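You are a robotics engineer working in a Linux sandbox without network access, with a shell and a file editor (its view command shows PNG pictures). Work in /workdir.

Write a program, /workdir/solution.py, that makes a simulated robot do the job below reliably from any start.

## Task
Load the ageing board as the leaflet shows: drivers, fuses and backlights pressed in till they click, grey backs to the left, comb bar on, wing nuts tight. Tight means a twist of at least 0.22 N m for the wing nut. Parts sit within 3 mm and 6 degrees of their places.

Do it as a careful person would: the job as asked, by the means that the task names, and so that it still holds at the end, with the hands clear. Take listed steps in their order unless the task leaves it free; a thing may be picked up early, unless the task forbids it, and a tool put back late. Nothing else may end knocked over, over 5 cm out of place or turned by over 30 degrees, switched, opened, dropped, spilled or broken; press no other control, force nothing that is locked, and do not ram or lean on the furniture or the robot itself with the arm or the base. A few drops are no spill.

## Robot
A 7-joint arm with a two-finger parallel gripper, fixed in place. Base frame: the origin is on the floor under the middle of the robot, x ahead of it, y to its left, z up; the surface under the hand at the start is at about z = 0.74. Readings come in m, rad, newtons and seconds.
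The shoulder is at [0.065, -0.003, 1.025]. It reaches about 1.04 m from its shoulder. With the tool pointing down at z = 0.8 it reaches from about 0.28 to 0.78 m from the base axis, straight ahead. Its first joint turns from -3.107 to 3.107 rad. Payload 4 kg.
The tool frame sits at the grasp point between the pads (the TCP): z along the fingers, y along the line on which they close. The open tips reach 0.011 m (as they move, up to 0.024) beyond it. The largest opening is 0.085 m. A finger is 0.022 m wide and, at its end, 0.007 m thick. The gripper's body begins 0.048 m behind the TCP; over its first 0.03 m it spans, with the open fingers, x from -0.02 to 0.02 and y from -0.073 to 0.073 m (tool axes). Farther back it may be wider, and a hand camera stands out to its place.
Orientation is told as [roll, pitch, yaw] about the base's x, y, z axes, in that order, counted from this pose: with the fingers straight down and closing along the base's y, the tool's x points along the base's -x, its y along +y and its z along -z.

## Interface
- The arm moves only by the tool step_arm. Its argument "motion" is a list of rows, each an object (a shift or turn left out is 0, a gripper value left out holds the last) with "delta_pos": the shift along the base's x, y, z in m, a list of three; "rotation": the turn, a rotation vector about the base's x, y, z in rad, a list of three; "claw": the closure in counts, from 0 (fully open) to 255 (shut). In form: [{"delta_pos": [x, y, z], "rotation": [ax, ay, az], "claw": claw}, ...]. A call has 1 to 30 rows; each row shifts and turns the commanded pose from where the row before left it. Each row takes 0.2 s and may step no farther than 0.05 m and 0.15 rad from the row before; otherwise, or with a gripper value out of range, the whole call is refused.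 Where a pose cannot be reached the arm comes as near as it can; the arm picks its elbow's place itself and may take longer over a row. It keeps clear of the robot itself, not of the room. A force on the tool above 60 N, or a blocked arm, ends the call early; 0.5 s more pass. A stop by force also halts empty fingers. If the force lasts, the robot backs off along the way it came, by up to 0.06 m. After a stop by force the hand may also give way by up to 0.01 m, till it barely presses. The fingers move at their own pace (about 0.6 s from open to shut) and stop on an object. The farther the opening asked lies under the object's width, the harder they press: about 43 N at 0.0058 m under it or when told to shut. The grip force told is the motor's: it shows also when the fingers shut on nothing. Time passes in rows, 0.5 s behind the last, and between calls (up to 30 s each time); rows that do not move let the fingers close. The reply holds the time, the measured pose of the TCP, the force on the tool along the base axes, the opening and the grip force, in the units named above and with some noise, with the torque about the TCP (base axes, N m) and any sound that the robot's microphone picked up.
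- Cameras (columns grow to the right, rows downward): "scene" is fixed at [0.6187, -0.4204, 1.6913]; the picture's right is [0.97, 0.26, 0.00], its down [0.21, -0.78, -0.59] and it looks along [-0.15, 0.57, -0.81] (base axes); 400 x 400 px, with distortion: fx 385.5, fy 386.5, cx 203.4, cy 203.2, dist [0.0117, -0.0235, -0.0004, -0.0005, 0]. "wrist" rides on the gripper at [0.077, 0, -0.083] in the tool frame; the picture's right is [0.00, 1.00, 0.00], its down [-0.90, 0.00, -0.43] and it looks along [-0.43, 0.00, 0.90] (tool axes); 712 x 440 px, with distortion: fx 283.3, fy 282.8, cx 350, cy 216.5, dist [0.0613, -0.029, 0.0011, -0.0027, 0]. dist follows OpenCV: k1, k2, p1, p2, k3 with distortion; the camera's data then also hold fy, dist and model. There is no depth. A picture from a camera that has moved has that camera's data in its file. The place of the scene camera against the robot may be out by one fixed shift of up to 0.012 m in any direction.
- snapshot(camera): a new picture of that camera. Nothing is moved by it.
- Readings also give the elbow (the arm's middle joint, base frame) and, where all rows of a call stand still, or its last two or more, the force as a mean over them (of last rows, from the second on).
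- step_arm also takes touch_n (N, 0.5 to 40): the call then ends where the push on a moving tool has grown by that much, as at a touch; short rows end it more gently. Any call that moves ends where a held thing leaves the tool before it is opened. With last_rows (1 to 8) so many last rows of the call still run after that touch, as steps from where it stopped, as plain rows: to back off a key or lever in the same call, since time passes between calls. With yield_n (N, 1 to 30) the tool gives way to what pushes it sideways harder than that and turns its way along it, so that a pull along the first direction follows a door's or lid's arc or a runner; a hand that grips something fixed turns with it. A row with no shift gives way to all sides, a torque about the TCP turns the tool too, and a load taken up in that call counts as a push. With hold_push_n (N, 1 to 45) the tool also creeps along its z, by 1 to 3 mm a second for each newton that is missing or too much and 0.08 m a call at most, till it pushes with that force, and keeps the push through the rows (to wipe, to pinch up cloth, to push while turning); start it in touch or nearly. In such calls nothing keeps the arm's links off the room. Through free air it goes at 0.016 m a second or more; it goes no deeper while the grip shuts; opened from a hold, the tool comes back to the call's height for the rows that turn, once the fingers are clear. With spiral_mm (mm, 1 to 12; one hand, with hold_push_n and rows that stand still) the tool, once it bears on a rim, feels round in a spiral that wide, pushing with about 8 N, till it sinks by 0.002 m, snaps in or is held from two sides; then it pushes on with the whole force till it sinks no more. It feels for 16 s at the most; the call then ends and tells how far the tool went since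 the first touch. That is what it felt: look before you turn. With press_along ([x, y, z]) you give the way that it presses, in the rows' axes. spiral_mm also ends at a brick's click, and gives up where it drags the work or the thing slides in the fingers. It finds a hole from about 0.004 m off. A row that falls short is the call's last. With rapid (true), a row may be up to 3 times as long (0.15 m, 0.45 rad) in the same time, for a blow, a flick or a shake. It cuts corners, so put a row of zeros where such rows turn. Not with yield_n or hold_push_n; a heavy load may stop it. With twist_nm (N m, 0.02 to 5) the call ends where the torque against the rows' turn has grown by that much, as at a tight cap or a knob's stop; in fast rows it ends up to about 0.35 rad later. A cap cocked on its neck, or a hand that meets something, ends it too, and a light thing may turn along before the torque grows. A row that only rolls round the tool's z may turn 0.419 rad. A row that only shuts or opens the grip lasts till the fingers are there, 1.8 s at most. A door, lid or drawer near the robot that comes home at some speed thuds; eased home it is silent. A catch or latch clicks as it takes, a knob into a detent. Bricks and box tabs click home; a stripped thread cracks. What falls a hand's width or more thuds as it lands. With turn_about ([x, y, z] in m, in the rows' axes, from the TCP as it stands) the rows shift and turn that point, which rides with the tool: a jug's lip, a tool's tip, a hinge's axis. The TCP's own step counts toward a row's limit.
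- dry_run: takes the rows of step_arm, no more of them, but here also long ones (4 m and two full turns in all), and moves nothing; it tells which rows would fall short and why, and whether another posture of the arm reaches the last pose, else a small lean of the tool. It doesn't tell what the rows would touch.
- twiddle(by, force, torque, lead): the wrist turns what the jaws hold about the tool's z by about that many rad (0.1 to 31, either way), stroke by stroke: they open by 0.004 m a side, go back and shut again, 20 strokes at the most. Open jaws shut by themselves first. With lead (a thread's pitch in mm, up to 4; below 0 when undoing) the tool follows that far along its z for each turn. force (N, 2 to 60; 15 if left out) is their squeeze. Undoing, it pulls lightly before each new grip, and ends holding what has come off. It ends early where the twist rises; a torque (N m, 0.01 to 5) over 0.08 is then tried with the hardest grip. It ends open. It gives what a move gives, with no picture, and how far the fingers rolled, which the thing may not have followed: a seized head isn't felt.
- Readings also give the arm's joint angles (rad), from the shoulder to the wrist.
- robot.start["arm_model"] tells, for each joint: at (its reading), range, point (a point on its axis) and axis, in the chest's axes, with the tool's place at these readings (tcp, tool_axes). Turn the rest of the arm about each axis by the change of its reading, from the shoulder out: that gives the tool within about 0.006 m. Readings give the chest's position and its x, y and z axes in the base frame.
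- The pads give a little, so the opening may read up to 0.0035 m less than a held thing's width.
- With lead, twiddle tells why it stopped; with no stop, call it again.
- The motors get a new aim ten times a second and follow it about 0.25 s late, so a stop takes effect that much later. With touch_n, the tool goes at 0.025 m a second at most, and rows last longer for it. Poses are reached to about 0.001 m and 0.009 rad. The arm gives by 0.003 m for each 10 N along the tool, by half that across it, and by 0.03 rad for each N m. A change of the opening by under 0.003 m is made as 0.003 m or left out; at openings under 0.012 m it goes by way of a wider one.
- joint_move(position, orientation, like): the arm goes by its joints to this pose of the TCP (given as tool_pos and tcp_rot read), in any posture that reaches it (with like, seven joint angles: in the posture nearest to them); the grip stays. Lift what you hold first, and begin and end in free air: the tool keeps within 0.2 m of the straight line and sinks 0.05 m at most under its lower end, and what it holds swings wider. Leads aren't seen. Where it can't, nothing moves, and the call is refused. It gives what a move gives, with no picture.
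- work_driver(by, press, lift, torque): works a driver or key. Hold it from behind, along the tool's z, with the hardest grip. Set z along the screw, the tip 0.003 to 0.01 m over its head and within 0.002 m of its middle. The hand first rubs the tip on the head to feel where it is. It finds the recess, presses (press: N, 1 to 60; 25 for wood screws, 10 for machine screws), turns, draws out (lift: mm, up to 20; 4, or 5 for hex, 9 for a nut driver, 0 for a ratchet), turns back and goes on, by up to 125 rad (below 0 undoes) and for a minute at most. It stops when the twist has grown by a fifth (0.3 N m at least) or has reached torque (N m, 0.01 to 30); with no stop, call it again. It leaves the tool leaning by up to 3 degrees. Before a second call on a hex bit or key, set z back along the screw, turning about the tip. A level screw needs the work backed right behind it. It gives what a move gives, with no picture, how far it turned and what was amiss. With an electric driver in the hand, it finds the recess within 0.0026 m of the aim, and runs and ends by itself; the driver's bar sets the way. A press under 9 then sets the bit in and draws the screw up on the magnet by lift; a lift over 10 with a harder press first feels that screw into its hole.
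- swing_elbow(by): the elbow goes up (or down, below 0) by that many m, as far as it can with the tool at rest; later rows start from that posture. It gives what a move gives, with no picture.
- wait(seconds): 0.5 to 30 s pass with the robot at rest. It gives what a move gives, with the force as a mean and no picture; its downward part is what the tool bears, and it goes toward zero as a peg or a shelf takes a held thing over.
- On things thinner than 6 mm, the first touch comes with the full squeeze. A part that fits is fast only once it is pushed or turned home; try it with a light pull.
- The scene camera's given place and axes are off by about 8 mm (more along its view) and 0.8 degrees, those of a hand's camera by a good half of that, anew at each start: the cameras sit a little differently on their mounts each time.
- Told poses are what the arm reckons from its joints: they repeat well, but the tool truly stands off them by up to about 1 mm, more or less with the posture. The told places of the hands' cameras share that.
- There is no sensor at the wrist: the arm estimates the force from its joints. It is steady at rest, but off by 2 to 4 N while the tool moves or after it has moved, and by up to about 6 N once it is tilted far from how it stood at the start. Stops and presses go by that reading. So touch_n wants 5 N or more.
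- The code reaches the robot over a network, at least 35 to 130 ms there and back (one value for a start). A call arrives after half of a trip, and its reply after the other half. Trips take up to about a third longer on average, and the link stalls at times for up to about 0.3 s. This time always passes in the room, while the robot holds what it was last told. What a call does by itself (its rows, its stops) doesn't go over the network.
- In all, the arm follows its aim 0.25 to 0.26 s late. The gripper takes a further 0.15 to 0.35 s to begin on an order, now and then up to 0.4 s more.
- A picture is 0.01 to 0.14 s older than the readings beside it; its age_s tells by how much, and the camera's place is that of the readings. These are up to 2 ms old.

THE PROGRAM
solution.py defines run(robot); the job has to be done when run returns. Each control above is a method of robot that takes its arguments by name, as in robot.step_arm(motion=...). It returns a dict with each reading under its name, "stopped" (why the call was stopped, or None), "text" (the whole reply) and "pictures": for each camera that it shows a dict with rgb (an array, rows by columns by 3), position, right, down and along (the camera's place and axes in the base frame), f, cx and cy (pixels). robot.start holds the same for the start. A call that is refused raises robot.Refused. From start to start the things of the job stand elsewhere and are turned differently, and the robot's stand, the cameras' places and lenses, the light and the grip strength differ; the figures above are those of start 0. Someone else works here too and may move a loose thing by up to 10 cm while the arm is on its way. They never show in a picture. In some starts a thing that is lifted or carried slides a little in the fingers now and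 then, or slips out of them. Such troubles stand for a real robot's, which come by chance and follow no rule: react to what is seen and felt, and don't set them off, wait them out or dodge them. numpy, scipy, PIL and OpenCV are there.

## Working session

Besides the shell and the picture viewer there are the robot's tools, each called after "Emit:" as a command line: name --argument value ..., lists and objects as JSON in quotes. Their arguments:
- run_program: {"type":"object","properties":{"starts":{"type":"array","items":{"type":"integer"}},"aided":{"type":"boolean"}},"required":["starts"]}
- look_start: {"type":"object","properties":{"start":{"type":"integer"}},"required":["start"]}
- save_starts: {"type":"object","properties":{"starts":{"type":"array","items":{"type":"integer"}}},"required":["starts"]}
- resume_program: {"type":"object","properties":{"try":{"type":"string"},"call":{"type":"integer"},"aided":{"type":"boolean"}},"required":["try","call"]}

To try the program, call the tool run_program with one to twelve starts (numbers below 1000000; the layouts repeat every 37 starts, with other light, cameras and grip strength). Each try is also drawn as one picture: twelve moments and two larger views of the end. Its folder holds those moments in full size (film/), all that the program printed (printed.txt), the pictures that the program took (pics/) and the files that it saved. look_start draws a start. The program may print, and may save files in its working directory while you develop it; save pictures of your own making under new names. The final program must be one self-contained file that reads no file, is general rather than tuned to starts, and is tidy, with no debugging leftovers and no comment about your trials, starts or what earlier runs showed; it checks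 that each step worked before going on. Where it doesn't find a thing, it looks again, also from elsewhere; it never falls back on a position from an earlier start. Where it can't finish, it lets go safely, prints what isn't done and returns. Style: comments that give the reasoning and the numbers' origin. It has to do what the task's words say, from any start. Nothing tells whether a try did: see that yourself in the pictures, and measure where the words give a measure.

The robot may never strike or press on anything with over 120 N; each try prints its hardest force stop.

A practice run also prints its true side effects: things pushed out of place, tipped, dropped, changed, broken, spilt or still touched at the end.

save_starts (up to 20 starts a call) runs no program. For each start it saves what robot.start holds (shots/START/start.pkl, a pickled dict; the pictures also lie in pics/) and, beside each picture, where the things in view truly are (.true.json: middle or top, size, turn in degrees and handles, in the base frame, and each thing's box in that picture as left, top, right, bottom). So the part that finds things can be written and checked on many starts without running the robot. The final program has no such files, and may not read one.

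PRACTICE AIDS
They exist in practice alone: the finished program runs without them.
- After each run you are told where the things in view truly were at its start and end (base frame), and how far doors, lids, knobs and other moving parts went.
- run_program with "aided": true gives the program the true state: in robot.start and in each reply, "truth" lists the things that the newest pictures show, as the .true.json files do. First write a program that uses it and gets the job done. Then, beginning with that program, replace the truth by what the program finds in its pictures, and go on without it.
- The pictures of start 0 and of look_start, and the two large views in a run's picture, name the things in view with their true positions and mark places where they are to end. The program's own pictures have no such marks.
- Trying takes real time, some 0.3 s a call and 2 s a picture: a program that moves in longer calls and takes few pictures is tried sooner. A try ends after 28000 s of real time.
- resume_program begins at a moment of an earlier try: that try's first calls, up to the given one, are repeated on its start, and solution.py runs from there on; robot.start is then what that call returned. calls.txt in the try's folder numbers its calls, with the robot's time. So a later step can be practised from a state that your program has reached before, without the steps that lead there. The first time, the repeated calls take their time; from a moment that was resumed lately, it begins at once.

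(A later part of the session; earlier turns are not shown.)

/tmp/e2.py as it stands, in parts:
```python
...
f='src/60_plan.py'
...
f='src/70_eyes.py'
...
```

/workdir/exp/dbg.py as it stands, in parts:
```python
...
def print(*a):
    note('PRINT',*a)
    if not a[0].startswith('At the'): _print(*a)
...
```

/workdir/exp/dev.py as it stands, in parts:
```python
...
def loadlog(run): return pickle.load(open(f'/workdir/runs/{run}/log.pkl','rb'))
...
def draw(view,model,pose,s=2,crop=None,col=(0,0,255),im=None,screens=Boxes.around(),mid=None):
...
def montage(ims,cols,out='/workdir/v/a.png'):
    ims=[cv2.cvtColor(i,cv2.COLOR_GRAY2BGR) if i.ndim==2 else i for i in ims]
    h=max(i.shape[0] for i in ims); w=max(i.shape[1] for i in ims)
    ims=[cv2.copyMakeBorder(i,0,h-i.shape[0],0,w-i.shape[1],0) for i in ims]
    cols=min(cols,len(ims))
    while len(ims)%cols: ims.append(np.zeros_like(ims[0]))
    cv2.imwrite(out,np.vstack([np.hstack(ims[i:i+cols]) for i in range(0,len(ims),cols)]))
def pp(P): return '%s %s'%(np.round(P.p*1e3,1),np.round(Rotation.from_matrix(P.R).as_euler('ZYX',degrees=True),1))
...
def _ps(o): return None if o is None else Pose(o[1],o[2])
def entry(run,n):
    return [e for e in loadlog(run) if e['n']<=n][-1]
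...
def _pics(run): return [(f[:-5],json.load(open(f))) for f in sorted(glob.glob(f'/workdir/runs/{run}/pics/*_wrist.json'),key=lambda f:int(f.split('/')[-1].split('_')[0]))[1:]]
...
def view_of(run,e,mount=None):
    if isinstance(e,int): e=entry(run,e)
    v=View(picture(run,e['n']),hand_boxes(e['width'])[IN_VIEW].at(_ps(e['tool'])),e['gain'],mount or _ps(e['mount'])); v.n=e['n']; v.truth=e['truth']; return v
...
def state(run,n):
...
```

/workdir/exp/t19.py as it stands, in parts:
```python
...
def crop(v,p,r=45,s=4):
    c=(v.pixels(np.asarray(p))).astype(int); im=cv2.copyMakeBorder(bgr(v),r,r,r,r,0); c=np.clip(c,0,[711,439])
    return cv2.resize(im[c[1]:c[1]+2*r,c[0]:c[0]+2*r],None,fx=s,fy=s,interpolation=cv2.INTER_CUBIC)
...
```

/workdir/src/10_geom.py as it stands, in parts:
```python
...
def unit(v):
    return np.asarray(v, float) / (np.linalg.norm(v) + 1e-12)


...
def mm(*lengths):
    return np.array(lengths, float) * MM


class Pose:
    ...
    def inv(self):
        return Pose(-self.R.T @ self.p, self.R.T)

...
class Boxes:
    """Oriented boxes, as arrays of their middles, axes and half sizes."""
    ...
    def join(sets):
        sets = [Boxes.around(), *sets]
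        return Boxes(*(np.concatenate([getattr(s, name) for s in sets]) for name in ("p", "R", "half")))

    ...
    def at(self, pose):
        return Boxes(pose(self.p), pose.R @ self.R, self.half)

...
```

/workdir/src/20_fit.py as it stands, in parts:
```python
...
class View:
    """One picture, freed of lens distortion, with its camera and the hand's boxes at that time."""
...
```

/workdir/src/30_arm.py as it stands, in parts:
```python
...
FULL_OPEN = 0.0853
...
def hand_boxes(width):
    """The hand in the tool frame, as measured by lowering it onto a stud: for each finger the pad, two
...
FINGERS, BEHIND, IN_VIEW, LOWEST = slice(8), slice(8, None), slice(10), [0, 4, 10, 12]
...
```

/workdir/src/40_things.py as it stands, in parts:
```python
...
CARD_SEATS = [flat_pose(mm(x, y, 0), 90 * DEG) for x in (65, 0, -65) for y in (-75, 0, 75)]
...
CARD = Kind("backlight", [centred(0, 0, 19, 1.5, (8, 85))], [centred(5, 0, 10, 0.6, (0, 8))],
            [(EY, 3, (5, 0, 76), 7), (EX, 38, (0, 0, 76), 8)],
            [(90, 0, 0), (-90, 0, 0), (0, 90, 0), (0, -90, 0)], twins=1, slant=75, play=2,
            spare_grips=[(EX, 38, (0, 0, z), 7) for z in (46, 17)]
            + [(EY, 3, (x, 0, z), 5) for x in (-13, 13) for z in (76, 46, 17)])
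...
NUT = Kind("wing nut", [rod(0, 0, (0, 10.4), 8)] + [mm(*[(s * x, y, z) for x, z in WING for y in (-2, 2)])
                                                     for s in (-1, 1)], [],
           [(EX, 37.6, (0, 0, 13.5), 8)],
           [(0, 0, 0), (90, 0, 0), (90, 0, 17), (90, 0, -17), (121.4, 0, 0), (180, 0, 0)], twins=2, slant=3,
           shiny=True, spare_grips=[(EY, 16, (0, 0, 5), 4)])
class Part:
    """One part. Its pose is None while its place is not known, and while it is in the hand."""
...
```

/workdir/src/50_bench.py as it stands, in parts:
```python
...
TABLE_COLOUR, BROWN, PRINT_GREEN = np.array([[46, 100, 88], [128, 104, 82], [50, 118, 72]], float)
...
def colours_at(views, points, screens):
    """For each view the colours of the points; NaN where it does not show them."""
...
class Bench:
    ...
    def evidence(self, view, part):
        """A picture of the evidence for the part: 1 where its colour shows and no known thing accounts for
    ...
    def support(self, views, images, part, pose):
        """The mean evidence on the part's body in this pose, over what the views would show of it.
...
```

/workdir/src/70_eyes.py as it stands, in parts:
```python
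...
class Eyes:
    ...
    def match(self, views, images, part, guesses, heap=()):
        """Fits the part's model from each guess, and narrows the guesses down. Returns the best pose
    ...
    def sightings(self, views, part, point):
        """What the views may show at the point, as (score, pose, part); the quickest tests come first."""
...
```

```bash
cd /workdir; for s in 27 34 35; do echo == $s; grep -v '^    #' runs/056_start$s/log.txt | grep -v 'push \|seat \|line_up\|board_near' | cut -c1-170 | head -48; done
```

```text
== 27
CAL mount [ 5.   0.9 -0.3] [-0.1  0.6 -0. ] board [560.2 346.3 762. ] [-45.1  -0.1   0. ] (0.9s)
  touch 0.5 (0.0s)
FEEL True 762.6 (0.1s)
CAL mount [ 5.   1.  -0.8] [-0.1  0.6 -0. ] board [560.1 346.3 762.6] [-45.1  -0.1   0. ] (0.8s)
SURVEY ['[305.  -12.6 -17.4] [-0.   0.1  0. ]', '[-320.3  -20.   -17. ] [0.  0.1 0. ]', '[ 73.6 177.  -22.1] [-9.1  0.1 -0. ]'] specks 748 cards ['w', 'o', 'g', 'o', 'w',
  examine for blue comb bar at [426. 232. 748.]
  match #46 blue comb bar g=6 n=512 score 0.94 [429.4 229.2 741. ] [130.8  -0.   -0. ]  (0.5s)
  ENTER blue comb bar [429.4 229.2 741. ] [130.8  -0.   -0. ] (0.0s)
  examine for orange driver at [574. 104. 748.]
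  match #52 orange driver g=54 n=46 score 0.93 [591.4 100.4 747.8] [ 81.3  -0.  -90. ]  (1.8s)
  ENTER orange driver [591.4 100.4 747.8] [ 81.3  -0.  -90. ] (0.0s)
  examine for green driver at [529. 237. 748.]
  match #58 green driver g=54 n=39 score 0.94 [523.8 222.2 747.8] [-20.9  -0.  -90. ]  (1.6s)
  ENTER green driver [523.8 222.2 747.8] [-20.9  -0.  -90. ] (0.0s)
  examine for white driver at [954. 210. 748.]
  examine for white driver at [569. 187. 748.]
  match #64 white driver g=54 n=33 score 0.23 [556.2 180.8 750.2] [110.1  17.3  95.2]  (1.6s)
  match #64 white wing nut g=90 n=33 score 0.82 [562.2 195.6 749. ] [42.5  0.  90. ]  (2.6s)
  ENTER white wing nut [562.2 195.6 749. ] [42.5  0.  90. ] (0.0s)
  examine for white driver at [778. 114. 753.]
  match #70 white driver g=54 n=13 score 0.16 [773.6 131.2 755.2] [ 42.8  86.4 116.6]  (1.9s)
  match #70 white wing nut g=90 n=13 score 0.76 [775.9 114.  745.8] [149.8   0.   -0. ]  (2.8s)
  match #70 white driver g=154 n=0 score 0.22 [772.  137.9 757.2] [-94.2  71.7 -15.6]  (4.1s)
  match #70 white driver g=154 n=0 score 0.31 [647.3 208.3 749.9] [56.4 11.7 45.8]  (3.8s)
  match #70 white driver g=154 n=0 score 0.27 [758.9 -22.6 760.3] [ 27.3 -63.  -73. ]  (3.2s)
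  ENTER white wing nut [775.9 114.  745.8] [149.8   0.   -0. ] (0.0s)
  examine for white driver at [508. 433. 770.]
  match #77 white driver g=54 n=24 score 0.30 [508.  462.7 770.3] [-45.1  11.5  89.5]  (1.8s)
  match #77 white driver g=154 n=0 score 0.31 [419.7 411.  774.3] [-4.  85.  40.8]  (2.8s)
  match #77 white driver g=154 n=0 score 0.31 [506.4 451.3 766.3] [-18.   33.8  17.7]  (2.3s)
  match #77 white driver g=154 n=0 score 0.39 [462.4 370.4 773. ] [ 42.6 -86.9 -87.4]  (3.5s)
  match #77 white driver g=54 n=20 score 0.10 [456.5 373.7 774.4] [166.3 -90.  -30.4]  (3.1s)
  match #77 white driver g=154 n=0 score 0.37 [535.4 392.  774.6] [  6.6  83.3 -34.1]  (4.9s)
  match #77 white driver g=154 n=0 score 0.36 [452.5 371.3 790.3] [ -44.3   -1.8 -138. ]  (6.8s)
  match #77 white driver g=154 n=0 score 0.37 [534.2 379.8 772. ] [-41.5  19.1 -84.4]  (4.6s)
  examine for white driver at [465. 336. 753.]
  match #112 white driver g=154 n=0 score 0.44 [494.6 326.  799.5] [120.8  20.  141.3]  (4.5s)
  match #112 white driver g=154 n=0 score 0.52 [503.7 436.8 769.3] [134.8   0.  -90. ]  (2.6s)
  match #112 white driver g=154 n=0 score 0.39 [504.4 333.3 792.4] [-45.5  -0.  180. ]  (2.3s)
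  match #112 white driver g=154 n=0 score 0.31 [473.8 370.4 781.2] [ 50.7  68.9 -84.8]  (7.9s)
  match #112 white driver g=154 n=0 score 0.27 [533.1 382.4 774.4] [148.2  90.  103.3]  (6.8s)
  match #112 white driver g=154 n=0 score 0.28 [526.5 334.1 765.3] [-28.7   2.7  79.1]  (4.4s)
  examine for white driver at [954. 210. 748.]
  examine for white driver at [496. 344. 770.]
  match #132 white driver g=154 n=0 score 0.40 [550.6 399.8 761. ] [134.1   4.8  11.4]  (3.1s)
  match #132 white driver g=154 n=0 score 0.36 [427.5 415.6 777.8] [ -68.6  -79.2 -156.8]  (3.0s)
  match #132 white driver g=154 n=0 score 0.41 [556.9 382.3 776. ] [-137.4  -38.8   93.8]  (2.2s)
  match #132 white driver g=54 n=20 score 0.14 [536.4 424.9 765.7] [-137.8   -6.7  -79.3]  (2.9s)
== 34
CAL mount [-3.1  1.6  6.3] [ 0.3 -0.2 -0. ] board [594.6 240.3 761.4] [-44.9  -0.   -0.1] (0.7s)
  touch -0.2 (0.0s)
FEEL True 761.2 (0.0s)
CAL mount [-3.1  1.5  6.5] [ 0.3 -0.2 -0. ] board [594.6 240.3 761.2] [-45.   -0.   -0.1] (0.7s)
SURVEY ['[304.8 -12.8 -16.6] [0.  0.  0.1]', '[-320.   -19.8  -16.9] [-0.1  0.   0.1]', '[ 34.1 220.2 -22.1] [ 1.7 -0.   0.1]'] specks 907 cards ['w', 'o', 'g', 'o', 'w',
  examine for blue comb bar at [424. 185. 747.]
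  match #44 blue comb bar g=6 n=530 score 0.82 [423.7 185.2 739.6] [139.7   0.   -0. ]  (0.6s)
  ENTER blue comb bar [423.7 185.2 739.6] [139.7   0.   -0. ] (0.0s)
  examine for orange driver at [ 717. -125.  747.]
  match #50 orange driver g=54 n=45 score 0.97 [ 710.3 -141.6  746.4] [-21.9   0.  -90. ]  (1.5s)
  ENTER orange driver [ 710.3 -141.6  746.4] [-21.9   0.  -90. ] (0.0s)
  examine for green driver at [693. 300. 747.]
  match #58 green driver g=54 n=36 score 0.91 [695.2 315.7 746.4] [169.7   0.  -90. ]  (1.9s)
  ENTER green driver [695.2 315.7 746.4] [169.7   0.  -90. ] (0.0s)
  examine for white driver at [ 68. 488. 747.]
  match #67 white driver g=54 n=9 score -0.14 [ 47.2 444.8 746.4] [-44.6  -0.  -90. ]  (1.6s)
  match #67 white wing nut g=90 n=9 score -0.04 [ 67.9 473.3 753.9] [-21.    0.4 122. ]  (2.1s)
  match #67 white driver g=154 n=0 score 0.17 [ 32.6 451.5 742.2] [134.9  -1.3  22. ]  (3.1s)
  examine for white driver at [783. 197. 747.]
  match #75 white driver g=54 n=50 score 0.91 [787.1 213.4 746.4] [166.1   0.  -90. ]  (1.8s)
  ENTER white driver [787.1 213.4 746.4] [166.1   0.  -90. ] (0.0s)
  examine for white wing nut at [ 808. -129.  747.]
  match #85 white wing nut g=90 n=34 score 0.81 [ 806.7 -117.7  747.7] [ 0.6  0.  90. ]  (2.3s)
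  ENTER white wing nut [ 806.7 -117.7  747.7] [ 0.6  0.  90. ] (0.0s)
  examine for white wing nut at [709.   2. 752.]
  match #91 white wing nut g=90 n=25 score 0.79 [718.3   5.3 752.7] [-66.3   0.   90. ]  (2.7s)
  match #91 white wing nut g=190 n=0 score 0.77 [718.3   5.3 752.7] [-66.3   0.   90. ]  (5.4s)
  match #91 white wing nut g=190 n=0 score 0.77 [718.3   5.3 752.7] [-66.3   0.   90. ]  (4.0s)
  ENTER white wing nut [718.3   5.3 752.7] [-66.3   0.   90. ] (0.0s)
== white driver
  plan driver w=24/34 d=9.4 yaw 62 lean 25 roll 0 -> stage yaw -30 lean 25 at [655. 401. 749.] tilt 90 (14.1s)
  refit #98 driver share 0.92 moved [-0.1  0.2  0.3] rot [0.  0.  0.2]  (0.0s)
  in_hand #106 foot d(tool)=[0.6 0.7 0.3] rot [ 0.1 -0.3 -0.1] share 0.94/0.94  (0.0s)
  sink True d=[-0.2  0.3 -2.8] (0.0s)
  examine for white driver at [640. 400. 749.]
  match #114 white driver g=1 n=0 score 0.90 [654.7 401.1 746.4] [ 92.  -0. -90.]  (0.2s)
  ENTER white driver [654.7 401.1 746.4] [ 92.  -0. -90.] (0.0s)
  plan driver w=30/40 d=4.7 yaw 61 lean 50 roll 0 -> stage yaw -118 lean -40 at [567.  27. 754.] tilt 90 (11.2s)
  refit #121 driver share 0.86 moved [-0.1  0.4  0.2] rot [ 0.  -0.  -0.1]  (0.0s)
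  !! Mover.go: Trouble('a move was stopped: stopped in row 11: the held thing left the tool; the commanded pose is now the measured one')
  !! Job.set_down: Trouble('a move was stopped: stopped in row 11: the held thing left the tool; the commanded pose is now the measured one')
PRINT At the white driver: a move was stopped: stopped in row 11: the held thing left the tool; the commanded pose is now the measured one.
  recovered likely [597.1 -46.2 753.1] [-63.4  66.8 -89.7] (0.0s)
  examine for white driver at [610. -40. 753.]
  match #135 white driver g=1 n=0 score -0.50 [631.7 -27.3 753.6] [115.5 -68.2 -91.3]  (0.2s)
  match #135 white driver g=154 n=0 score 0.98 [631.3  -8.6 746.4] [40.6 -0.  90. ]  (3.1s)
  ENTER white driver [631.3  -8.6 746.4] [40.6 -0.  90. ] (0.0s)
  plan driver w=24/34 d=10.9 yaw -47 lean -0 roll -0 -> stage yaw -0 lean 0 at [565.  19. 749.] tilt 90 (12.6s)
== 35
CAL mount [ 2.9  7.2 -0.5] [ 0.4  0.1 -0.1] board [381.8 451.8 762. ] [-45.1  -0.   -0.2] (0.8s)
  touch -0.9 (0.1s)
FEEL True 761.1 (0.1s)
CAL mount [2.8 7.3 0.3] [ 0.4  0.1 -0.1] board [381.8 451.8 761.1] [-45.1  -0.1  -0.2] (0.7s)
SURVEY ['[304.5 -12.4 -17.3] [-0.   0.1  0.2]', '[-319.7  -19.9  -16.7] [0.1 0.1 0.2]', '[-38.3 217.  -20.7] [-3.   0.1  0.2]'] specks 787 cards ['w', 'o', 'g', 'o', 'w',
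  examine for blue comb bar at [258. 347. 747.]
  match #49 blue comb bar g=6 n=516 score 0.76 [257.8 347.9 739.7] [126.   0.   0.]  (0.5s)
  match #49 blue comb bar g=106 n=0 score 0.76 [257.8 347.9 739.7] [-54.  -0.  -0.]  (2.5s)
  ENTER blue comb bar [257.8 347.9 739.7] [-54.  -0.  -0.] (0.0s)
  examine for orange driver at [372. 189. 747.]
  match #55 orange driver g=54 n=49 score 0.95 [388.7 191.6 746.4] [-84.7   0.   90. ]  (1.6s)
  ENTER orange driver [388.7 191.6 746.4] [-84.7   0.   90. ] (0.0s)
  examine for green driver at [717. 375. 747.]
  match #61 green driver g=54 n=39 score 0.94 [715.8 392.1 746.4] [ 2.6 -0.  90. ]  (1.7s)
  ENTER green driver [715.8 392.1 746.4] [ 2.6 -0.  90. ] (0.0s)
  examine for white driver at [480.  75. 747.]
  match #69 white driver g=54 n=31 score 0.24 [476.8  78.1 737.4] [91.6  3.6  4.5]  (1.6s)
  match #69 white wing nut g=90 n=31 score 0.80 [470.5  77.4 747.7] [92.7  0.  90. ]  (2.5s)
  ENTER white wing nut [470.5  77.4 747.7] [92.7  0.  90. ] (0.0s)
  examine for white driver at [538. 170. 751.]
  match #75 white driver g=54 n=30 score 0.20 [538.6 168.3 772.7] [-139.5   -1.1  167.4]  (1.8s)
  match #75 white wing nut g=90 n=30 score 0.82 [543.3 163.4 752.4] [-138.5   -0.    90. ]  (2.6s)
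  ENTER white wing nut [543.3 163.4 752.4] [-138.5   -0.    90. ] (0.0s)
  examine for white driver at [602. 362. 748.]
  match #84 white driver g=54 n=42 score 0.93 [588.6 348.6 751.2] [136.4   0.   90. ]  (1.4s)
  ENTER white driver [588.6 348.6 751.2] [136.4   0.   90. ] (0.0s)
== white driver
  plan driver w=22/32 d=4.3 yaw -77 lean 60 roll -0 -> stage yaw 150 lean -30 at [537. 495. 754.] tilt 90 (10.9s)
  refit #93 driver share 1.00 moved [0.6 0.5 0. ] rot [-0.1 -0.  -0.1]  (0.0s)
  in_hand #106 foot d(tool)=[-0.1 -0.1  0. ] rot [ 0.1  0.1 -0. ] share 0.99/0.99  (0.1s)
  sink True d=[-0.1  0.4 -1.4] (0.0s)
  examine for white driver at [540. 480. 754.]
  match #114 white driver g=1 n=0 score 0.91 [535.3 494.9 751.5] [-178.5  -90.   -79.8]  (0.2s)
  ENTER white driver [535.3 494.9 751.5] [-178.5  -90.   -79.8] (0.0s)
  plan driver w=14/24 d=11.0 yaw 61 lean 50 roll 0 -> HOME yaw -103 lean -40 at [288. 492. 763.] tilt 0 (4.9s)
  refit #122 driver share 0.98 moved [0.1 0.5 0.1] rot [ 0.1  0.  -0.1]  (0.0s)
  in_hand #133 foot d(tool)=[-0.2 -0.1 -0. ] rot [ 0.1 -0.1 -0. ] share 0.97/0.97  (0.1s)
  refit #142 driver share 0.87 moved [-1.8  1.6  0.4] rot [ 0.   0.1 -0.1]  (0.0s)
  loaded (18.3s)
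== green driver
  plan driver w=24/34 d=8.8 yaw -115 lean -35 roll 0 -> stage yaw 119 lean -35 at [673. 393. 749.] tilt 90 (4.9s)
  refit #147 driver share 0.95 moved [0.3 1.9 0.2] rot [ 0.1  0.  -0.1]  (0.0s)
  in_hand #157 foot d(tool)=[ 0.9 -0.1  0.7] rot [-0.1  0.   0. ] share 1.00/1.00  (0.0s)
  sink True d=[ 0.3  0.1 -2. ] (0.0s)
  examine for green driver at [660. 400. 749.]
  match #167 green driver g=1 n=0 score 0.92 [671.9 393.8 746.4] [-118.8    0.    90. ]  (0.1s)
  ENTER green driver [671.9 393.8 746.4] [-118.8    0.    90. ] (0.0s)
  plan driver w=24/34 d=9.4 yaw -62 lean 65 roll 0 -> HOME yaw -7 lean -25 at [343. 437. 763.] tilt 0 (0.2s)
```

```bash
cd /workdir; cat exp/t73.py; cat exp/t76.py; cat exp/t52.py; cat exp/cases.py | head -60
```

```text
exec(open('/workdir/exp/dev.py').read())
run=sys.argv[1]; ims=[]
for n in map(int,sys.argv[2:]):
    e=entry(run,n); v=view_of(run,e); s=2; im=bgr(v,s)
    if e['held']:
        kind=KINDS[e['held'][0]]; draw(v,kind.model,_ps(e['tool'])@_ps(e['held'][1]),s=s,im=im)
    ims.append(im[200:820,400:1000])
montage(ims,3)
quiet=1
exec(open('/workdir/exp/t36.py').read())
ims=[]
for a in sys.argv[1:]:
    j,p,slot=case(a); ims.append(topview(j,p,0.1,2400))
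montage(ims,3)
# t52.py run:n ... : plan and top view for a case
quiet=1
exec(open('/workdir/exp/t36.py').read())
ims=[]
for a in sys.argv[1:]:
    j,p,slot=case(a); b=j.bench; HOME[0]=b.board@slot.pose; P=Planner(j.mover,p,HOME[0])
    G=list(grasps_of(p.kind,p.pose,b.under(p.middle)[2],p.kind.grips+p.kind.spare_grips,SHIFTS))
    print(a,p.kind.name,pp(p.pose),'z',p.pose.z,'spots',[(s[:2]*1e3).round() for s in P.spots],len(G),collections.Counter(why(P,g,p.pose) for g in G).most_common(5),show(P.plan(0),p))
    for g in sorted((g for g in G if P.works(g,p.pose)),key=lambda g:g.cost)[:14]:
        t=p.pose@g.hand; print('   cost %.1f w %.1f d %.1f yaw %.0f lean %.0f'%(g.cost,g.width*1e3,g.depth*1e3,wrap(stance(t)[0]-bearing(t.p))/DEG,stance(t)[1]/DEG),'ang to axis %.0f'%(np.arccos(-g.hand.z[2])/DEG))
    ims.append(topview(j,p,0.3,1200))
montage(ims,2)
import re
def cases(runs,what):
    out=[]
    for run in runs:
        col=None
        for l in open(f'/workdir/runs/{run}/log.txt'):
            if l.startswith('=='): col='purple' if 'fuse' in l else 'blue' if 'comb' in l else next((c for c in COLOURS if c in l),'white'); kind=next(k for k in KINDS.values() if k.name in l); done=False
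            if l.startswith('  seat') and 'True' in l: done=True
            m=re.match(r'  %s #(\d+)'%what,l)
            if m and not done: out.append((run,int(m[1]),kind,col))
    return out
def tdiff(v,kind,pose):
    W={'driver':'driver','fuse':'fuse','backlight':'backlight','spacer tube':'tube','comb bar':'comb','wing nut':'nut'}
    ts=[t for t in (v.truth or []) if W[kind.name] in t['name']]
    if not ts: return None,None
    t=min(ts,key=lambda t:np.linalg.norm(np.array(t['centre'])-pose(kind.middle)))
    d=(np.array(t['centre'])-pose(kind.middle))*1e3
    return (d,t) if np.linalg.norm(d)<25 else (None,None)
def crop(v,p,r=45,s=4):
    c=(v.pixels(np.asarray(p))).astype(int); im=cv2.copyMakeBorder(bgr(v),r,r,r,r,0); c=np.clip(c,0,[711,439])
    return cv2.resize(im[c[1]:c[1]+2*r,c[0]:c[0]+2*r],None,fx=s,fy=s,interpolation=cv2.INTER_CUBIC)
def runs_of(*nums): return sorted(d.split('/')[-1] for n in nums for d in glob.glob('/workdir/runs/%03d_start*'%n))
```

```bash
cd /workdir; cat > exp/t80.py <<'E'
exec(open('/workdir/exp/dev.py').read())
run=sys.argv[1]; P=_pics(run)
# triples with the same axes -> the point looked at
k=0; out=[]
while k<len(P)-2:
    ds=[P[k+i][1] for i in range(3)]
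    if all(np.dot(ds[0]['along'],d['along'])>0.999 and np.dot(ds[0]['right'],d['right'])>0.999 for d in ds):
        d=ds[1]; R=np.column_stack([d['right'],d['down'],d['along']]); M=np.array([[0,1,0],[-0.9,0,-0.43],[-0.43,0,0.9]])
        s=R@(M@unit([-0.6,0,1])); p=np.array(d['position']); q=p+s*(0.747-p[2])/s[2]
        out.append('%s:(%d,%d)h%d'%(P[k][0].split('/')[-1][:-6],q[0]*1e3,q[1]*1e3,(p[2]-0.747)*100)); k+=3
    else: k+=1; out.append('.')
print(' '.join(out))
E
python exp/t80.py 055_start34 | sed 's/\. /./g'; python exp/t80.py 056_start34 | sed 's/\. /./g'
```

```text
..............056:(424,184)h23 063:(716,-125)h16 073:(692,299)h16 081:(782,196)h20 097:(96,441)h16 107:(807,-128)h17 ..134:(539,539)h17 ..166:(379,677)h17 ....209:(692,301)h16 ..233:(459,619)h21 .....284:(659,-59)h17 ..310:(576,20)h17 ...341:(514,267)h15 .374:(574,166)h19 ..397:(561,140)h16 ..425:(569,212)h15 447:(642,139)h17 473:(499,292)h21 492:(518,274)h21 513:(536,255)h21 536:(554,237)h21 558:(573,219)h21 581:(592,200)h21 603:(610,182)h21 625:(628,164)h21 647:(647,146)h21 .........748:(246,411)h17 754:(387,602)h16 760:(324,594)h16 766:(269,583)h16 .........794:(246,414)h17 800:(219,367)h16 806:(197,325)h16 813:(72,496)h16 .........841:(249,412)h17 848:(107,399)h16 857:(550,346)h23 865:(527,229)h19 874:(488,398)h16 .........905:(245,414)h17 913:(563,469)h16 921:(480,530)h16 928:(470,306)h19 942:(736,-127)h17 ..963:(597,0)h17 ..1078:(246,411)h17 1084:(399,272)h16 1090:(450,325)h17 1097:(502,247)h19 1104:(570,253)h28 .........1133:(246,415)h17 1139:(219,368)h16 1145:(195,328)h16 1154:(538,210)h18 .........1185:(248,413)h17 1192:(550,346)h23 1200:(515,246)h19 1210:(487,397)h16 1218:(533,365)h23 .........1249:(244,413)h17 1258:(562,471)h17 1267:(469,308)h19 1276:(394,280)h16
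..............056:(424,185)h23 063:(717,-125)h16 073:(692,300)h16 085:(68,488)h16 094:(782,196)h20 106:(807,-128)h16 113:(707,2)h17 ..140:(639,399)h17 .164:(608,-39)h17 ..185:(578,20)h17 ..207:(599,40)h17 ..231:(597,59)h17 .....284:(260,618)h17 .....338:(719,-119)h17 ..365:(718,-119)h17 ...397:(513,268)h15 419:(578,202)h17 443:(643,138)h18 466:(499,292)h21 484:(518,274)h21 506:(535,255)h21
```

```bash
cd /workdir; ls runs/055_start34/pics | grep png | sed -n 26,36p | tr '\n' ' '; python - <<'E'
import cv2,glob,numpy as np
fs=sorted(glob.glob('/workdir/runs/055_start34/pics/*_wrist.png'),key=lambda f:int(f.split('/')[-1].split('_')[0]))
fs=[f for f in fs if 97<=int(f.split('/')[-1].split('_')[0])<=112][:6]
ims=[cv2.imread(f) for f in fs]
cv2.imwrite('/workdir/v/a.png',np.vstack([np.hstack([ims[i],ims[i+3]]) for i in range(3)]))
E
```

```text
081_wrist.png 085_wrist.png 090_wrist.png 097_wrist.png 099_wrist.png 102_wrist.png 1078_wrist.png 107_wrist.png 1080_wrist.png 1082_wrist.png 1084_wrist.png 
```

View /workdir/v/a.png

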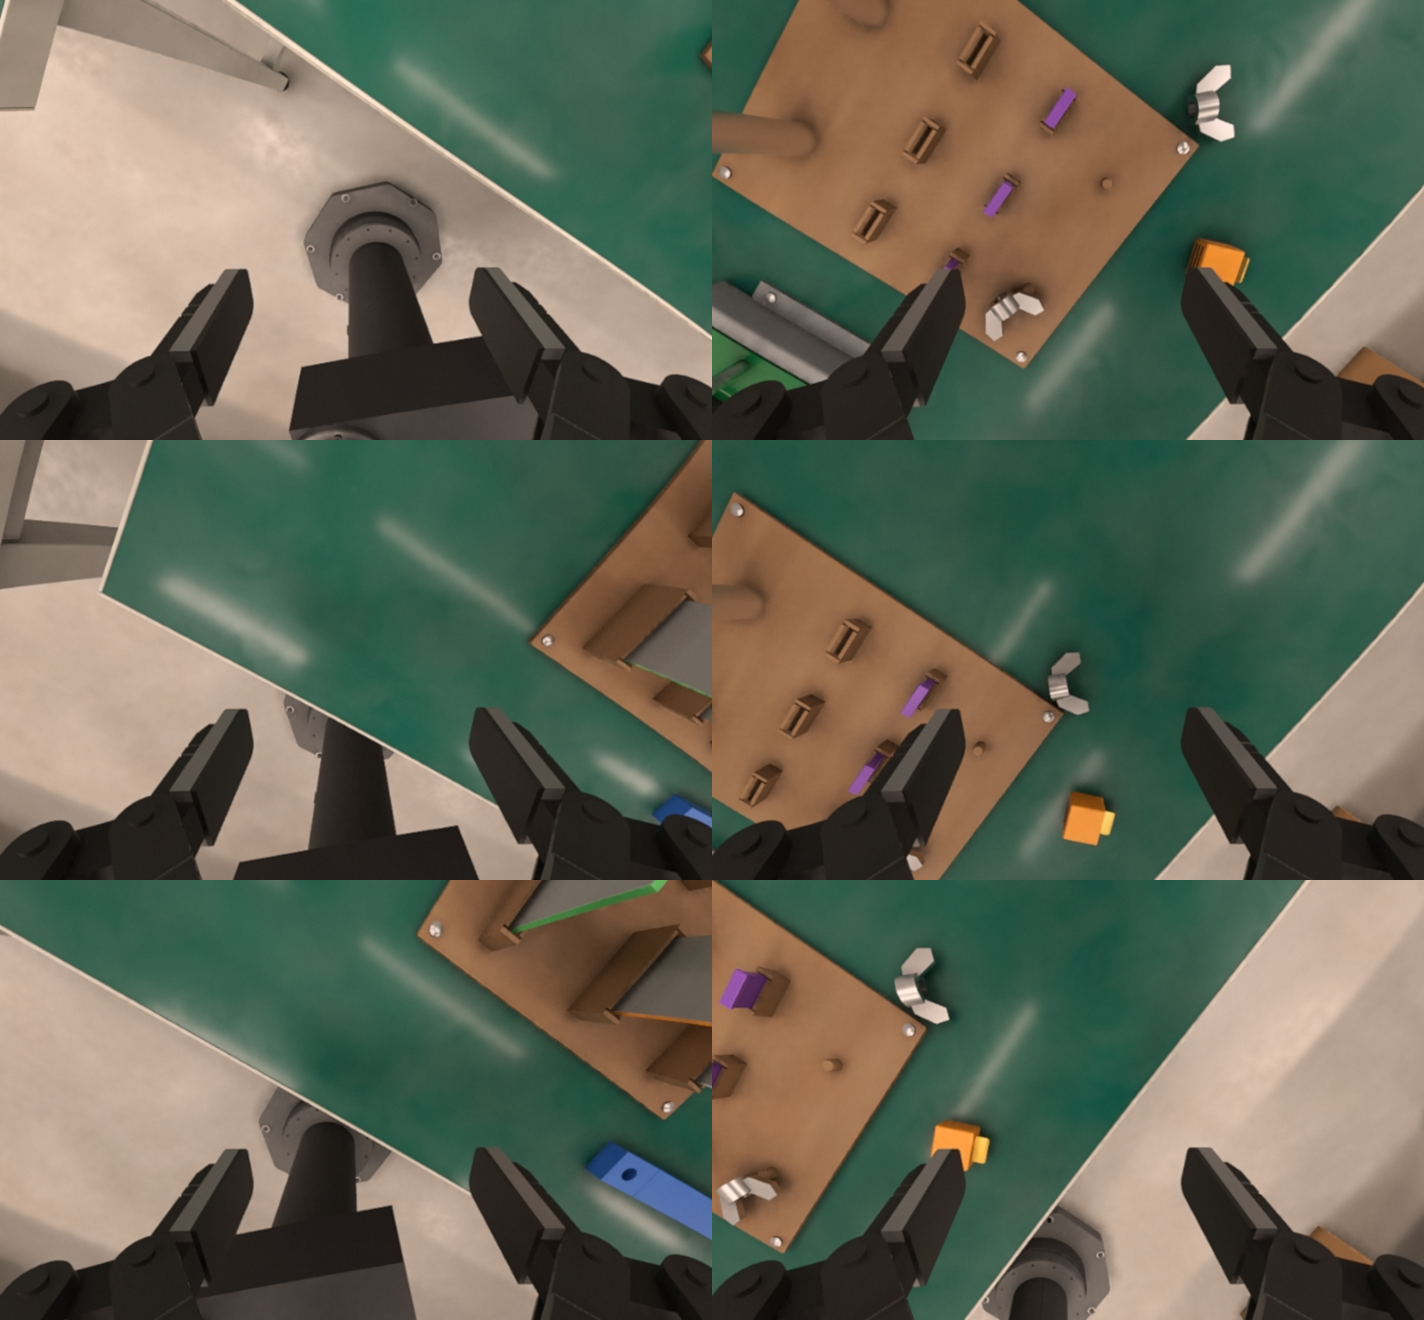

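```bash
cd /workdir; cat >> exp/cases.py <<'E'
def raw_views(run,lo,hi,like,n=10**6):
    """views of a run without log; mount from the dev run `like`"""
    e=entry(like,n); v0=view_of(like,e); rel=_ps(e['tool']).inv()@v0.told; out=[]
    for f,d in _pics(run):
        k=int(f.split('/')[-1].split('_')[0])
        if lo<=k<=hi:
            pic=dict(d,rgb=np.array(Image.open(f+'.png').convert('RGB')))
            c=np.asarray(pic['rgb'],float)[::3,::3].reshape(-1,3); r,g,b=(c*e['gain']).T
            teal=(g>1.5*r)&(b>0.72*g)&(b<1.1*g)&(g>25); gain=TABLE_COLOUR/np.median(c[teal],axis=0)
            v=View(pic,None,gain,_ps(e['mount'])); v.hand=hand_boxes(FULL_OPEN)[IN_VIEW].at(v.told@rel.inv()); v.n=k; out.append(v)
    return out
E
cat > exp/t81.py <<'E'
exec(open('/workdir/exp/dev.py').read())
j=state('056_start34',85); b=j.bench
V=raw_views('055_start34',97,102,'056_start34')
nut=[p for p in b.parts if p.kind is NUT][0]; ims=[]
for s,pose,o in j.eyes.sightings(V,nut,np.array([.096,.441,.747])):
    print('%.2f'%s,pp(pose),o.kind.name,b.support(V,[b.evidence(v,nut) for v in V],nut,pose))
    ims+=[draw(v,NUT.model,pose,s=3,crop=150) for v in V]
montage(ims,3)
E
python exp/t81.py; sed -n 735,750p runs/055_start34/calls.txt
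```

```text
-0.38 [196.9 424.7 821.5] [ 142.8  -29.1 -105.7] wing nut -1.0
0.11 [ 86.4 423.2 764.8] [-13.4 -46.4 138.5] wing nut 0.009310503053457849
0.51 [273.4 441.7 752.2] [-117.8   -0.    90. ] wing nut -0.1381038608487944
735 1513.9 s step_arm
736 1514.1 s snapshot
737 1516.2 s step_arm
738 1516.3 s snapshot
739 1518.8 s step_arm
740 1519.0 s snapshot
741 1527.3 s step_arm
742 1527.4 s snapshot
743 1529.5 s step_arm
744 1529.7 s snapshot
745 1532.2 s step_arm
746 1532.3 s snapshot
747 1540.5 s step_arm
748 1540.6 s snapshot
749 1542.7 s step_arm
750 1542.8 s snapshot
```

View /workdir/v/a.png

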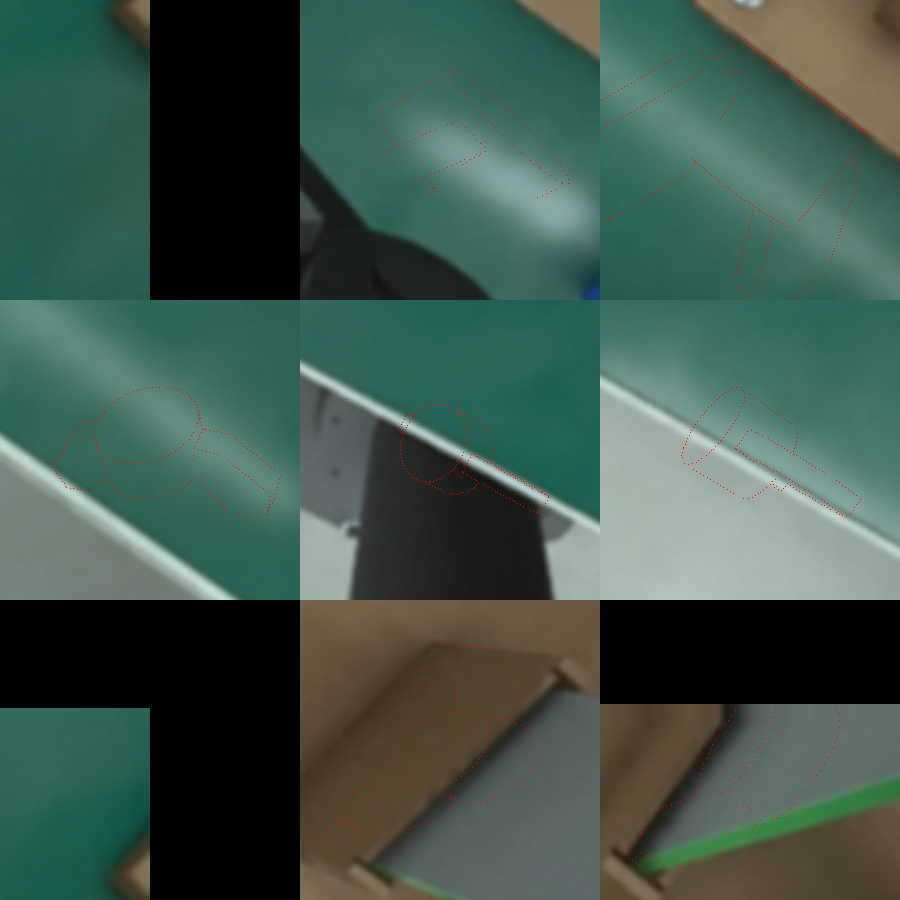

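```bash
cd /workdir; grep SURVEY runs/056_start35/log.txt | sed 's/.*cards//'; cat > exp/t82.py <<'E'
exec(open('/workdir/exp/dev.py').read())
import re
def survey_views(run):
    ns=[]
    for l in open(f'/workdir/runs/{run}/log.txt'):
        if l.startswith('SURVEY'): break
        if (m:=re.match(r'    #(\d+) picture',l)): ns.append(int(m[1]))
    L=loadlog(run); e=L[len(ns)]; j=state(run,e['n'])
    return j,[view_of(run,n,_ps(e['mount'])) for n in ns]
if __name__=='__main__' and len(sys.argv)>1:
    j,V=survey_views(sys.argv[1]); b=j.bench
    cards=[Part(CARD,None,b.rack@p) for p in CARD_SEATS]; screens=Boxes.join(CARD.boxes.at(c.pose) for c in cards)
    for k,c in enumerate(cards):
        for y in (-2,2):
            C=colours_at(V,c.pose(mm(*[(x,y,70) for x in (-8,0,8)])),screens)
            print(k,y,' '.join('%d:%s'%(i,C[i,1].round().astype(int)) for i in range(len(V)) if not np.isnan(C[i,1,0])))
    montage([crop(v,b.rack([0,0,.05]),110,1.3) for v in V],5)
E
python exp/t82.py 056_start35
```

```text
 ['w', 'o', 'g', 'o', 'w', 'o', 'g', 'w!', 'w'] (6.8s)
0 -2 3:[223 229 223] 4:[158 168 161] 5:[142 164 156] 11:[157 174 167]
0 2 1:[105 104  98] 2:[123 124 120]
1 -2 0:[186 116  29] 3:[217 161  89] 4:[174 111  25] 5:[149 103  22] 11:[162 111  29]
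1 2 1:[107 106 100]
2 -2 3:[125 200 134] 4:[ 60 143  73] 11:[ 56 139  72]
2 2 1:[ 93 112 105] 2:[111 111 108]
3 -2 1:[220 168  84] 3:[167 120  61] 4:[177 112  27] 5:[151 102  24]
3 2 2:[117 123 118]
4 -2 1:[168 170 160] 3:[167 168 159] 4:[177 181 173] 5:[144 159 152]
4 2 2:[110 116 111]
5 -2 3:[174 112  35] 4:[178 111  21]
5 2 2:[112 117 115]
6 -2 1:[ 75 141  73] 3:[ 69 136  71] 4:[ 66 141  72] 5:[ 56 129  65]
6 2 2:[114 119 116]
7 -2 1:[ 76 144  76] 3:[ 72 138  72] 4:[ 72 151  80] 5:[ 55 129  67]
7 2 2:[123 179 134]
8 -2 3:[161 163 154] 4:[172 175 166]
8 2 2:[109 114 112]
```

View /workdir/v/a.png

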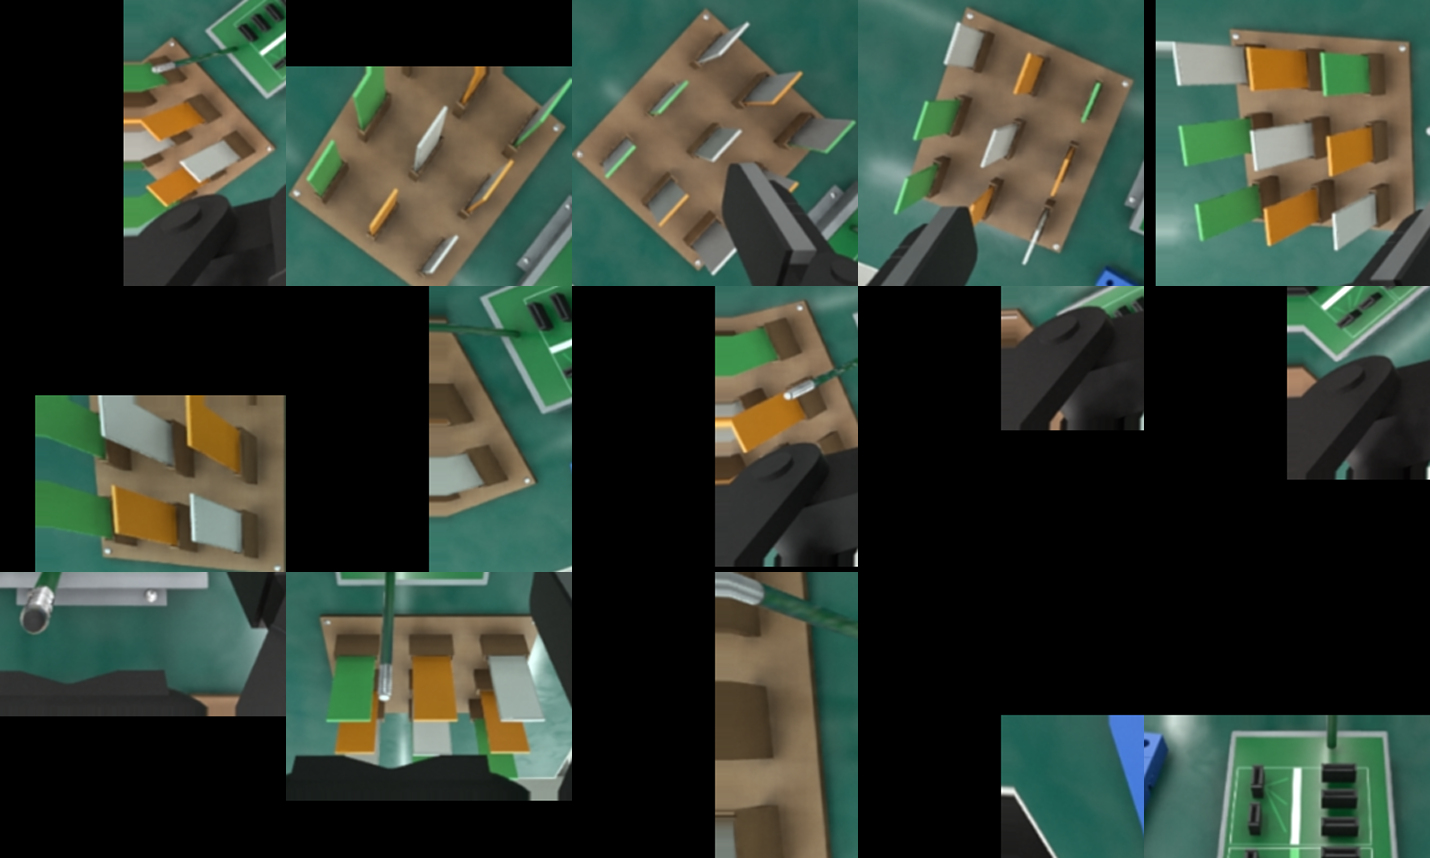

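```bash
cd /workdir; sed -n '/== white backlight 3/,$p' runs/056_start35/log.txt | grep -v '^    #' | grep -v 'board_near\|line_up\|  push ' | cut -c1-170 | head -70
```

```text
== white backlight 3
  plan backlight w=3/14 d=10.7 yaw 142 lean -10 roll 0 -> HOME yaw -10 lean -10 at [358. 501. 763.] tilt 0 (0.3s)
  refit #365 backlight share 0.99 moved [-0.5  0.8  0. ] rot [-0.9 -0.9  0.3]  (0.1s)
  in_hand #376 foot d(tool)=[ 0.1 -0.2 -0.1] rot [ 0.   0.2 -0.2] share 0.98/0.98  (0.0s)
  seat white backlight 3 True d=[1.5 2.3 6.5] (0.1s)
  touch -8.6 (0.0s)
  push_home False (0.0s)
  !! Job.secure: Trouble('the white backlight 3 is not all the way down')
PRINT At the white backlight 3: the white backlight 3 is not all the way down.
  recovered likely [357.9 501.3 763. ] [44.9  0.2 -0.1] (0.0s)
  examine for white backlight at [358. 501. 806.]
  match #402 white backlight g=1 n=0 score 0.03 [357.6 500.9 764.6] [43.7  2.1 -0.4]  (0.2s)
  match #402 white backlight g=20 n=37 score 0.30 [362.8 435.  763.5] [-135.2  -10.4   89.6]  (1.2s)
  match #402 white backlight g=120 n=0 score 0.50 [349.2 442.1 769.3] [-135.2  -26.    90.6]  (4.1s)
  match #402 white backlight g=120 n=0 score 0.48 [348.8 456.2 821. ] [ 19.9 -53.7 109.3]  (3.7s)
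  match #402 white backlight g=120 n=0 score 0.28 [367.8 477.9 762.6] [ 91.8  -0.  -90. ]  (2.7s)
  match #402 white backlight g=20 n=53 score 0.00 [286.1 508.2 770.6] [54.3 -7.5 94.2]  (1.7s)
  match #402 white backlight g=120 n=0 score 0.37 [353.4 508.1 767.1] [-43.1  -2.   96.5]  (6.6s)
  match #402 white backlight g=120 n=0 score 0.28 [397.2 383.2 761.3] [151.2   3.7  22. ]  (5.6s)
  match #402 white backlight g=120 n=0 score 0.33 [349.9 506.7 767.2] [-40.9   3.4 100.6]  (5.9s)
  examine for white backlight at [319. 489. 768.]
  match #418 white backlight g=20 n=46 score -0.02 [321.9 431.3 741.2] [ 66.2  -0.  -90. ]  (1.1s)
  match #418 white backlight g=120 n=0 score -0.10 [288.2 437.2 708. ] [175.4  78.2  39.6]  (2.9s)
  match #418 white backlight g=120 n=0 score 0.26 [372.4 493.  834.9] [ -95.5  -18.4 -149.9]  (2.5s)
  match #418 white backlight g=120 n=0 score 0.34 [438.  429.3 782.5] [ 45.2  55.2 -89.7]  (2.7s)
  examine for white backlight at [283. 449. 752.]
  match #425 white backlight g=120 n=0 score 0.36 [387.  374.2 794.4] [-93.6 -62.5  47.6]  (3.5s)
  match #425 white backlight g=120 n=0 score 0.39 [388.6 454.6 762.6] [ 45.   0. -90.]  (3.3s)
  match #425 white backlight g=120 n=0 score 0.11 [262.5 481.5 812.5] [ -23.1   41.9 -167.6]  (2.8s)
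  match #425 white backlight g=20 n=34 score -0.35 [332.8 574.9 762.6] [-160.8    0.   -90. ]  (2.1s)
  match #425 white backlight g=120 n=0 score 0.41 [401.5 358.6 773.2] [ 49.6 -49.7 -96.1]  (6.5s)
  match #425 white backlight g=120 n=0 score 0.16 [279.7 465.  754.6] [ 69.4  70.9 -65.9]  (6.2s)
  match #425 white backlight g=120 n=0 score 0.10 [354.2 483.5 823.1] [ -95.4    1.5 -170. ]  (6.8s)
  examine for white backlight at [241. 503. 757.]
  match #438 white backlight g=120 n=0 score 0.38 [  7.4 445.1 745.9] [-43.5 -15.5 -82.2]  (2.3s)
  match #438 white backlight g=120 n=0 score 0.11 [267.6 503.7 837.4] [ -27.9    3.  -154.3]  (2.6s)
  match #438 white backlight g=120 n=0 score 0.35 [334.5 316.1 744.8] [-147.    14.    -9.6]  (3.2s)
  match #438 white backlight g=120 n=0 score 0.71 [ 89.1 610.6 744. ] [-134.7   -0.1   -1.6]  (4.6s)
  examine for white backlight at [358. 501. 806.]
  match #474 white backlight g=1 n=0 score 0.02 [359.7 502.8 765.4] [44.6  1.7 -0.2]  (0.2s)
  match #474 white backlight g=20 n=31 score -0.08 [373.4 411.4 768.9] [-150.9   -7.9   93.8]  (1.1s)
  match #474 white backlight g=120 n=0 score 0.49 [427.4 422.2 846. ] [  52.7   27.9 -168.4]  (3.0s)
  match #474 white backlight g=120 n=0 score 0.30 [357.2 414.9 777.9] [123.  -22.6  33.1]  (3.0s)
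  match #474 white backlight g=120 n=0 score 0.21 [284.2 496.1 791.7] [85.1 64.2 75.4]  (2.9s)
  match #474 white backlight g=20 n=52 score 0.29 [392.6 397.2 771.2] [-136.3  -23.6   92.2]  (2.2s)
  match #474 white backlight g=120 n=0 score 0.31 [311.5 482.5 802.1] [ 43.4 -54.5  87.5]  (6.5s)
  match #474 white backlight g=120 n=0 score 0.26 [383.5 399.  777.5] [163.6  65.2  36.5]  (5.8s)
  match #474 white backlight g=120 n=0 score 0.55 [276.8 521.  762.6] [-135.   -0.  -90.]  (6.6s)
  examine for white backlight at [359. 425. 768.]
  match #487 white backlight g=120 n=0 score 0.23 [345.9 528.  807. ] [-126.3  -43.3 -101.6]  (3.8s)
  match #487 white backlight g=120 n=0 score 0.43 [275.6 472.1 833.9] [157.5 -15.2 142.4]  (3.9s)
  match #487 white backlight g=120 n=0 score 0.22 [338.9 514.2 763.9] [ 46.5  -8.3 -92.1]  (6.5s)
  match #487 white backlight g=120 n=0 score 0.11 [427.4 379.3 827.7] [ 151.5  -55.3 -178. ]  (7.7s)
  examine for white backlight at [233. 540. 747.]
  match #504 white backlight g=120 n=0 score 0.36 [ 33.  493.7 783.6] [-166.8   48.6 -119.4]  (2.0s)
  match #504 white backlight g=120 n=0 score 0.14 [312.7 469.1 812.9] [   6.1   40.3 -106.4]  (3.2s)
  match #504 white backlight g=120 n=0 score 0.12 [ 72.9 426.3 741.1] [-69.1  -5.4 -14.9]  (2.0s)
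  match #504 white backlight g=120 n=0 score -0.04 [ 91.8 566.7 704.7] [133.3  13.2  -8.9]  (3.6s)
  examine for white backlight at [497. 633. 747.]
  examine for white backlight at [358. 501. 806.]
  match #545 white backlight g=1 n=0 score 0.18 [358.8 501.  765.3] [45.2 -0.3 -0.3]  (0.2s)
  match #545 white backlight g=20 n=37 score -0.01 [363.5 482.  765.3] [104.   -5.7 -93. ]  (1.2s)
  match #545 white backlight g=120 n=0 score 0.44 [286.9 443.6 755.5] [134.3  -2.   82.9]  (3.5s)
  match #545 white backlight g=120 n=0 score 0.40 [339.2 433.6 779.7] [-137.5   54.   -88.5]  (2.8s)
  match #545 white backlight g=120 n=0 score 0.24 [269.9 474.5 762.3] [94.4  7.5 90.1]  (2.5s)
  match #545 white backlight g=120 n=0 score 0.13 [337.8 380.6 771.7] [ 21.1  52.2 -17.2]  (5.7s)
  match #545 white backlight g=120 n=0 score 0.21 [399.3 428.8 798.1] [ -4.6  58.9 132.8]  (5.5s)
  examine for white backlight at [180. 511. 747.]
  examine for white backlight at [233. 408. 747.]
  match #568 white backlight g=20 n=5 score -0.37 [237.3 393.8 756.3] [-86.9  84.3 160.8]  (1.0s)
```

```bash
cd /workdir; python - <<'E'
import cv2,glob,numpy as np
fs=sorted(glob.glob('/workdir/runs/055_start35/pics/*_wrist.png'),key=lambda f:int(f.split('/')[-1].split('_')[0]))[-4:]
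print(fs)
ims=[cv2.imread(f)[60:440,180:530] for f in fs]
cv2.imwrite('/workdir/v/a.png',np.hstack(ims))
E
```

```text
['/workdir/runs/055_start35/pics/395_wrist.png', '/workdir/runs/055_start35/pics/405_wrist.png', '/workdir/runs/055_start35/pics/420_wrist.png', '/workdir/runs/055_start35/pics/438_wrist.png']
```

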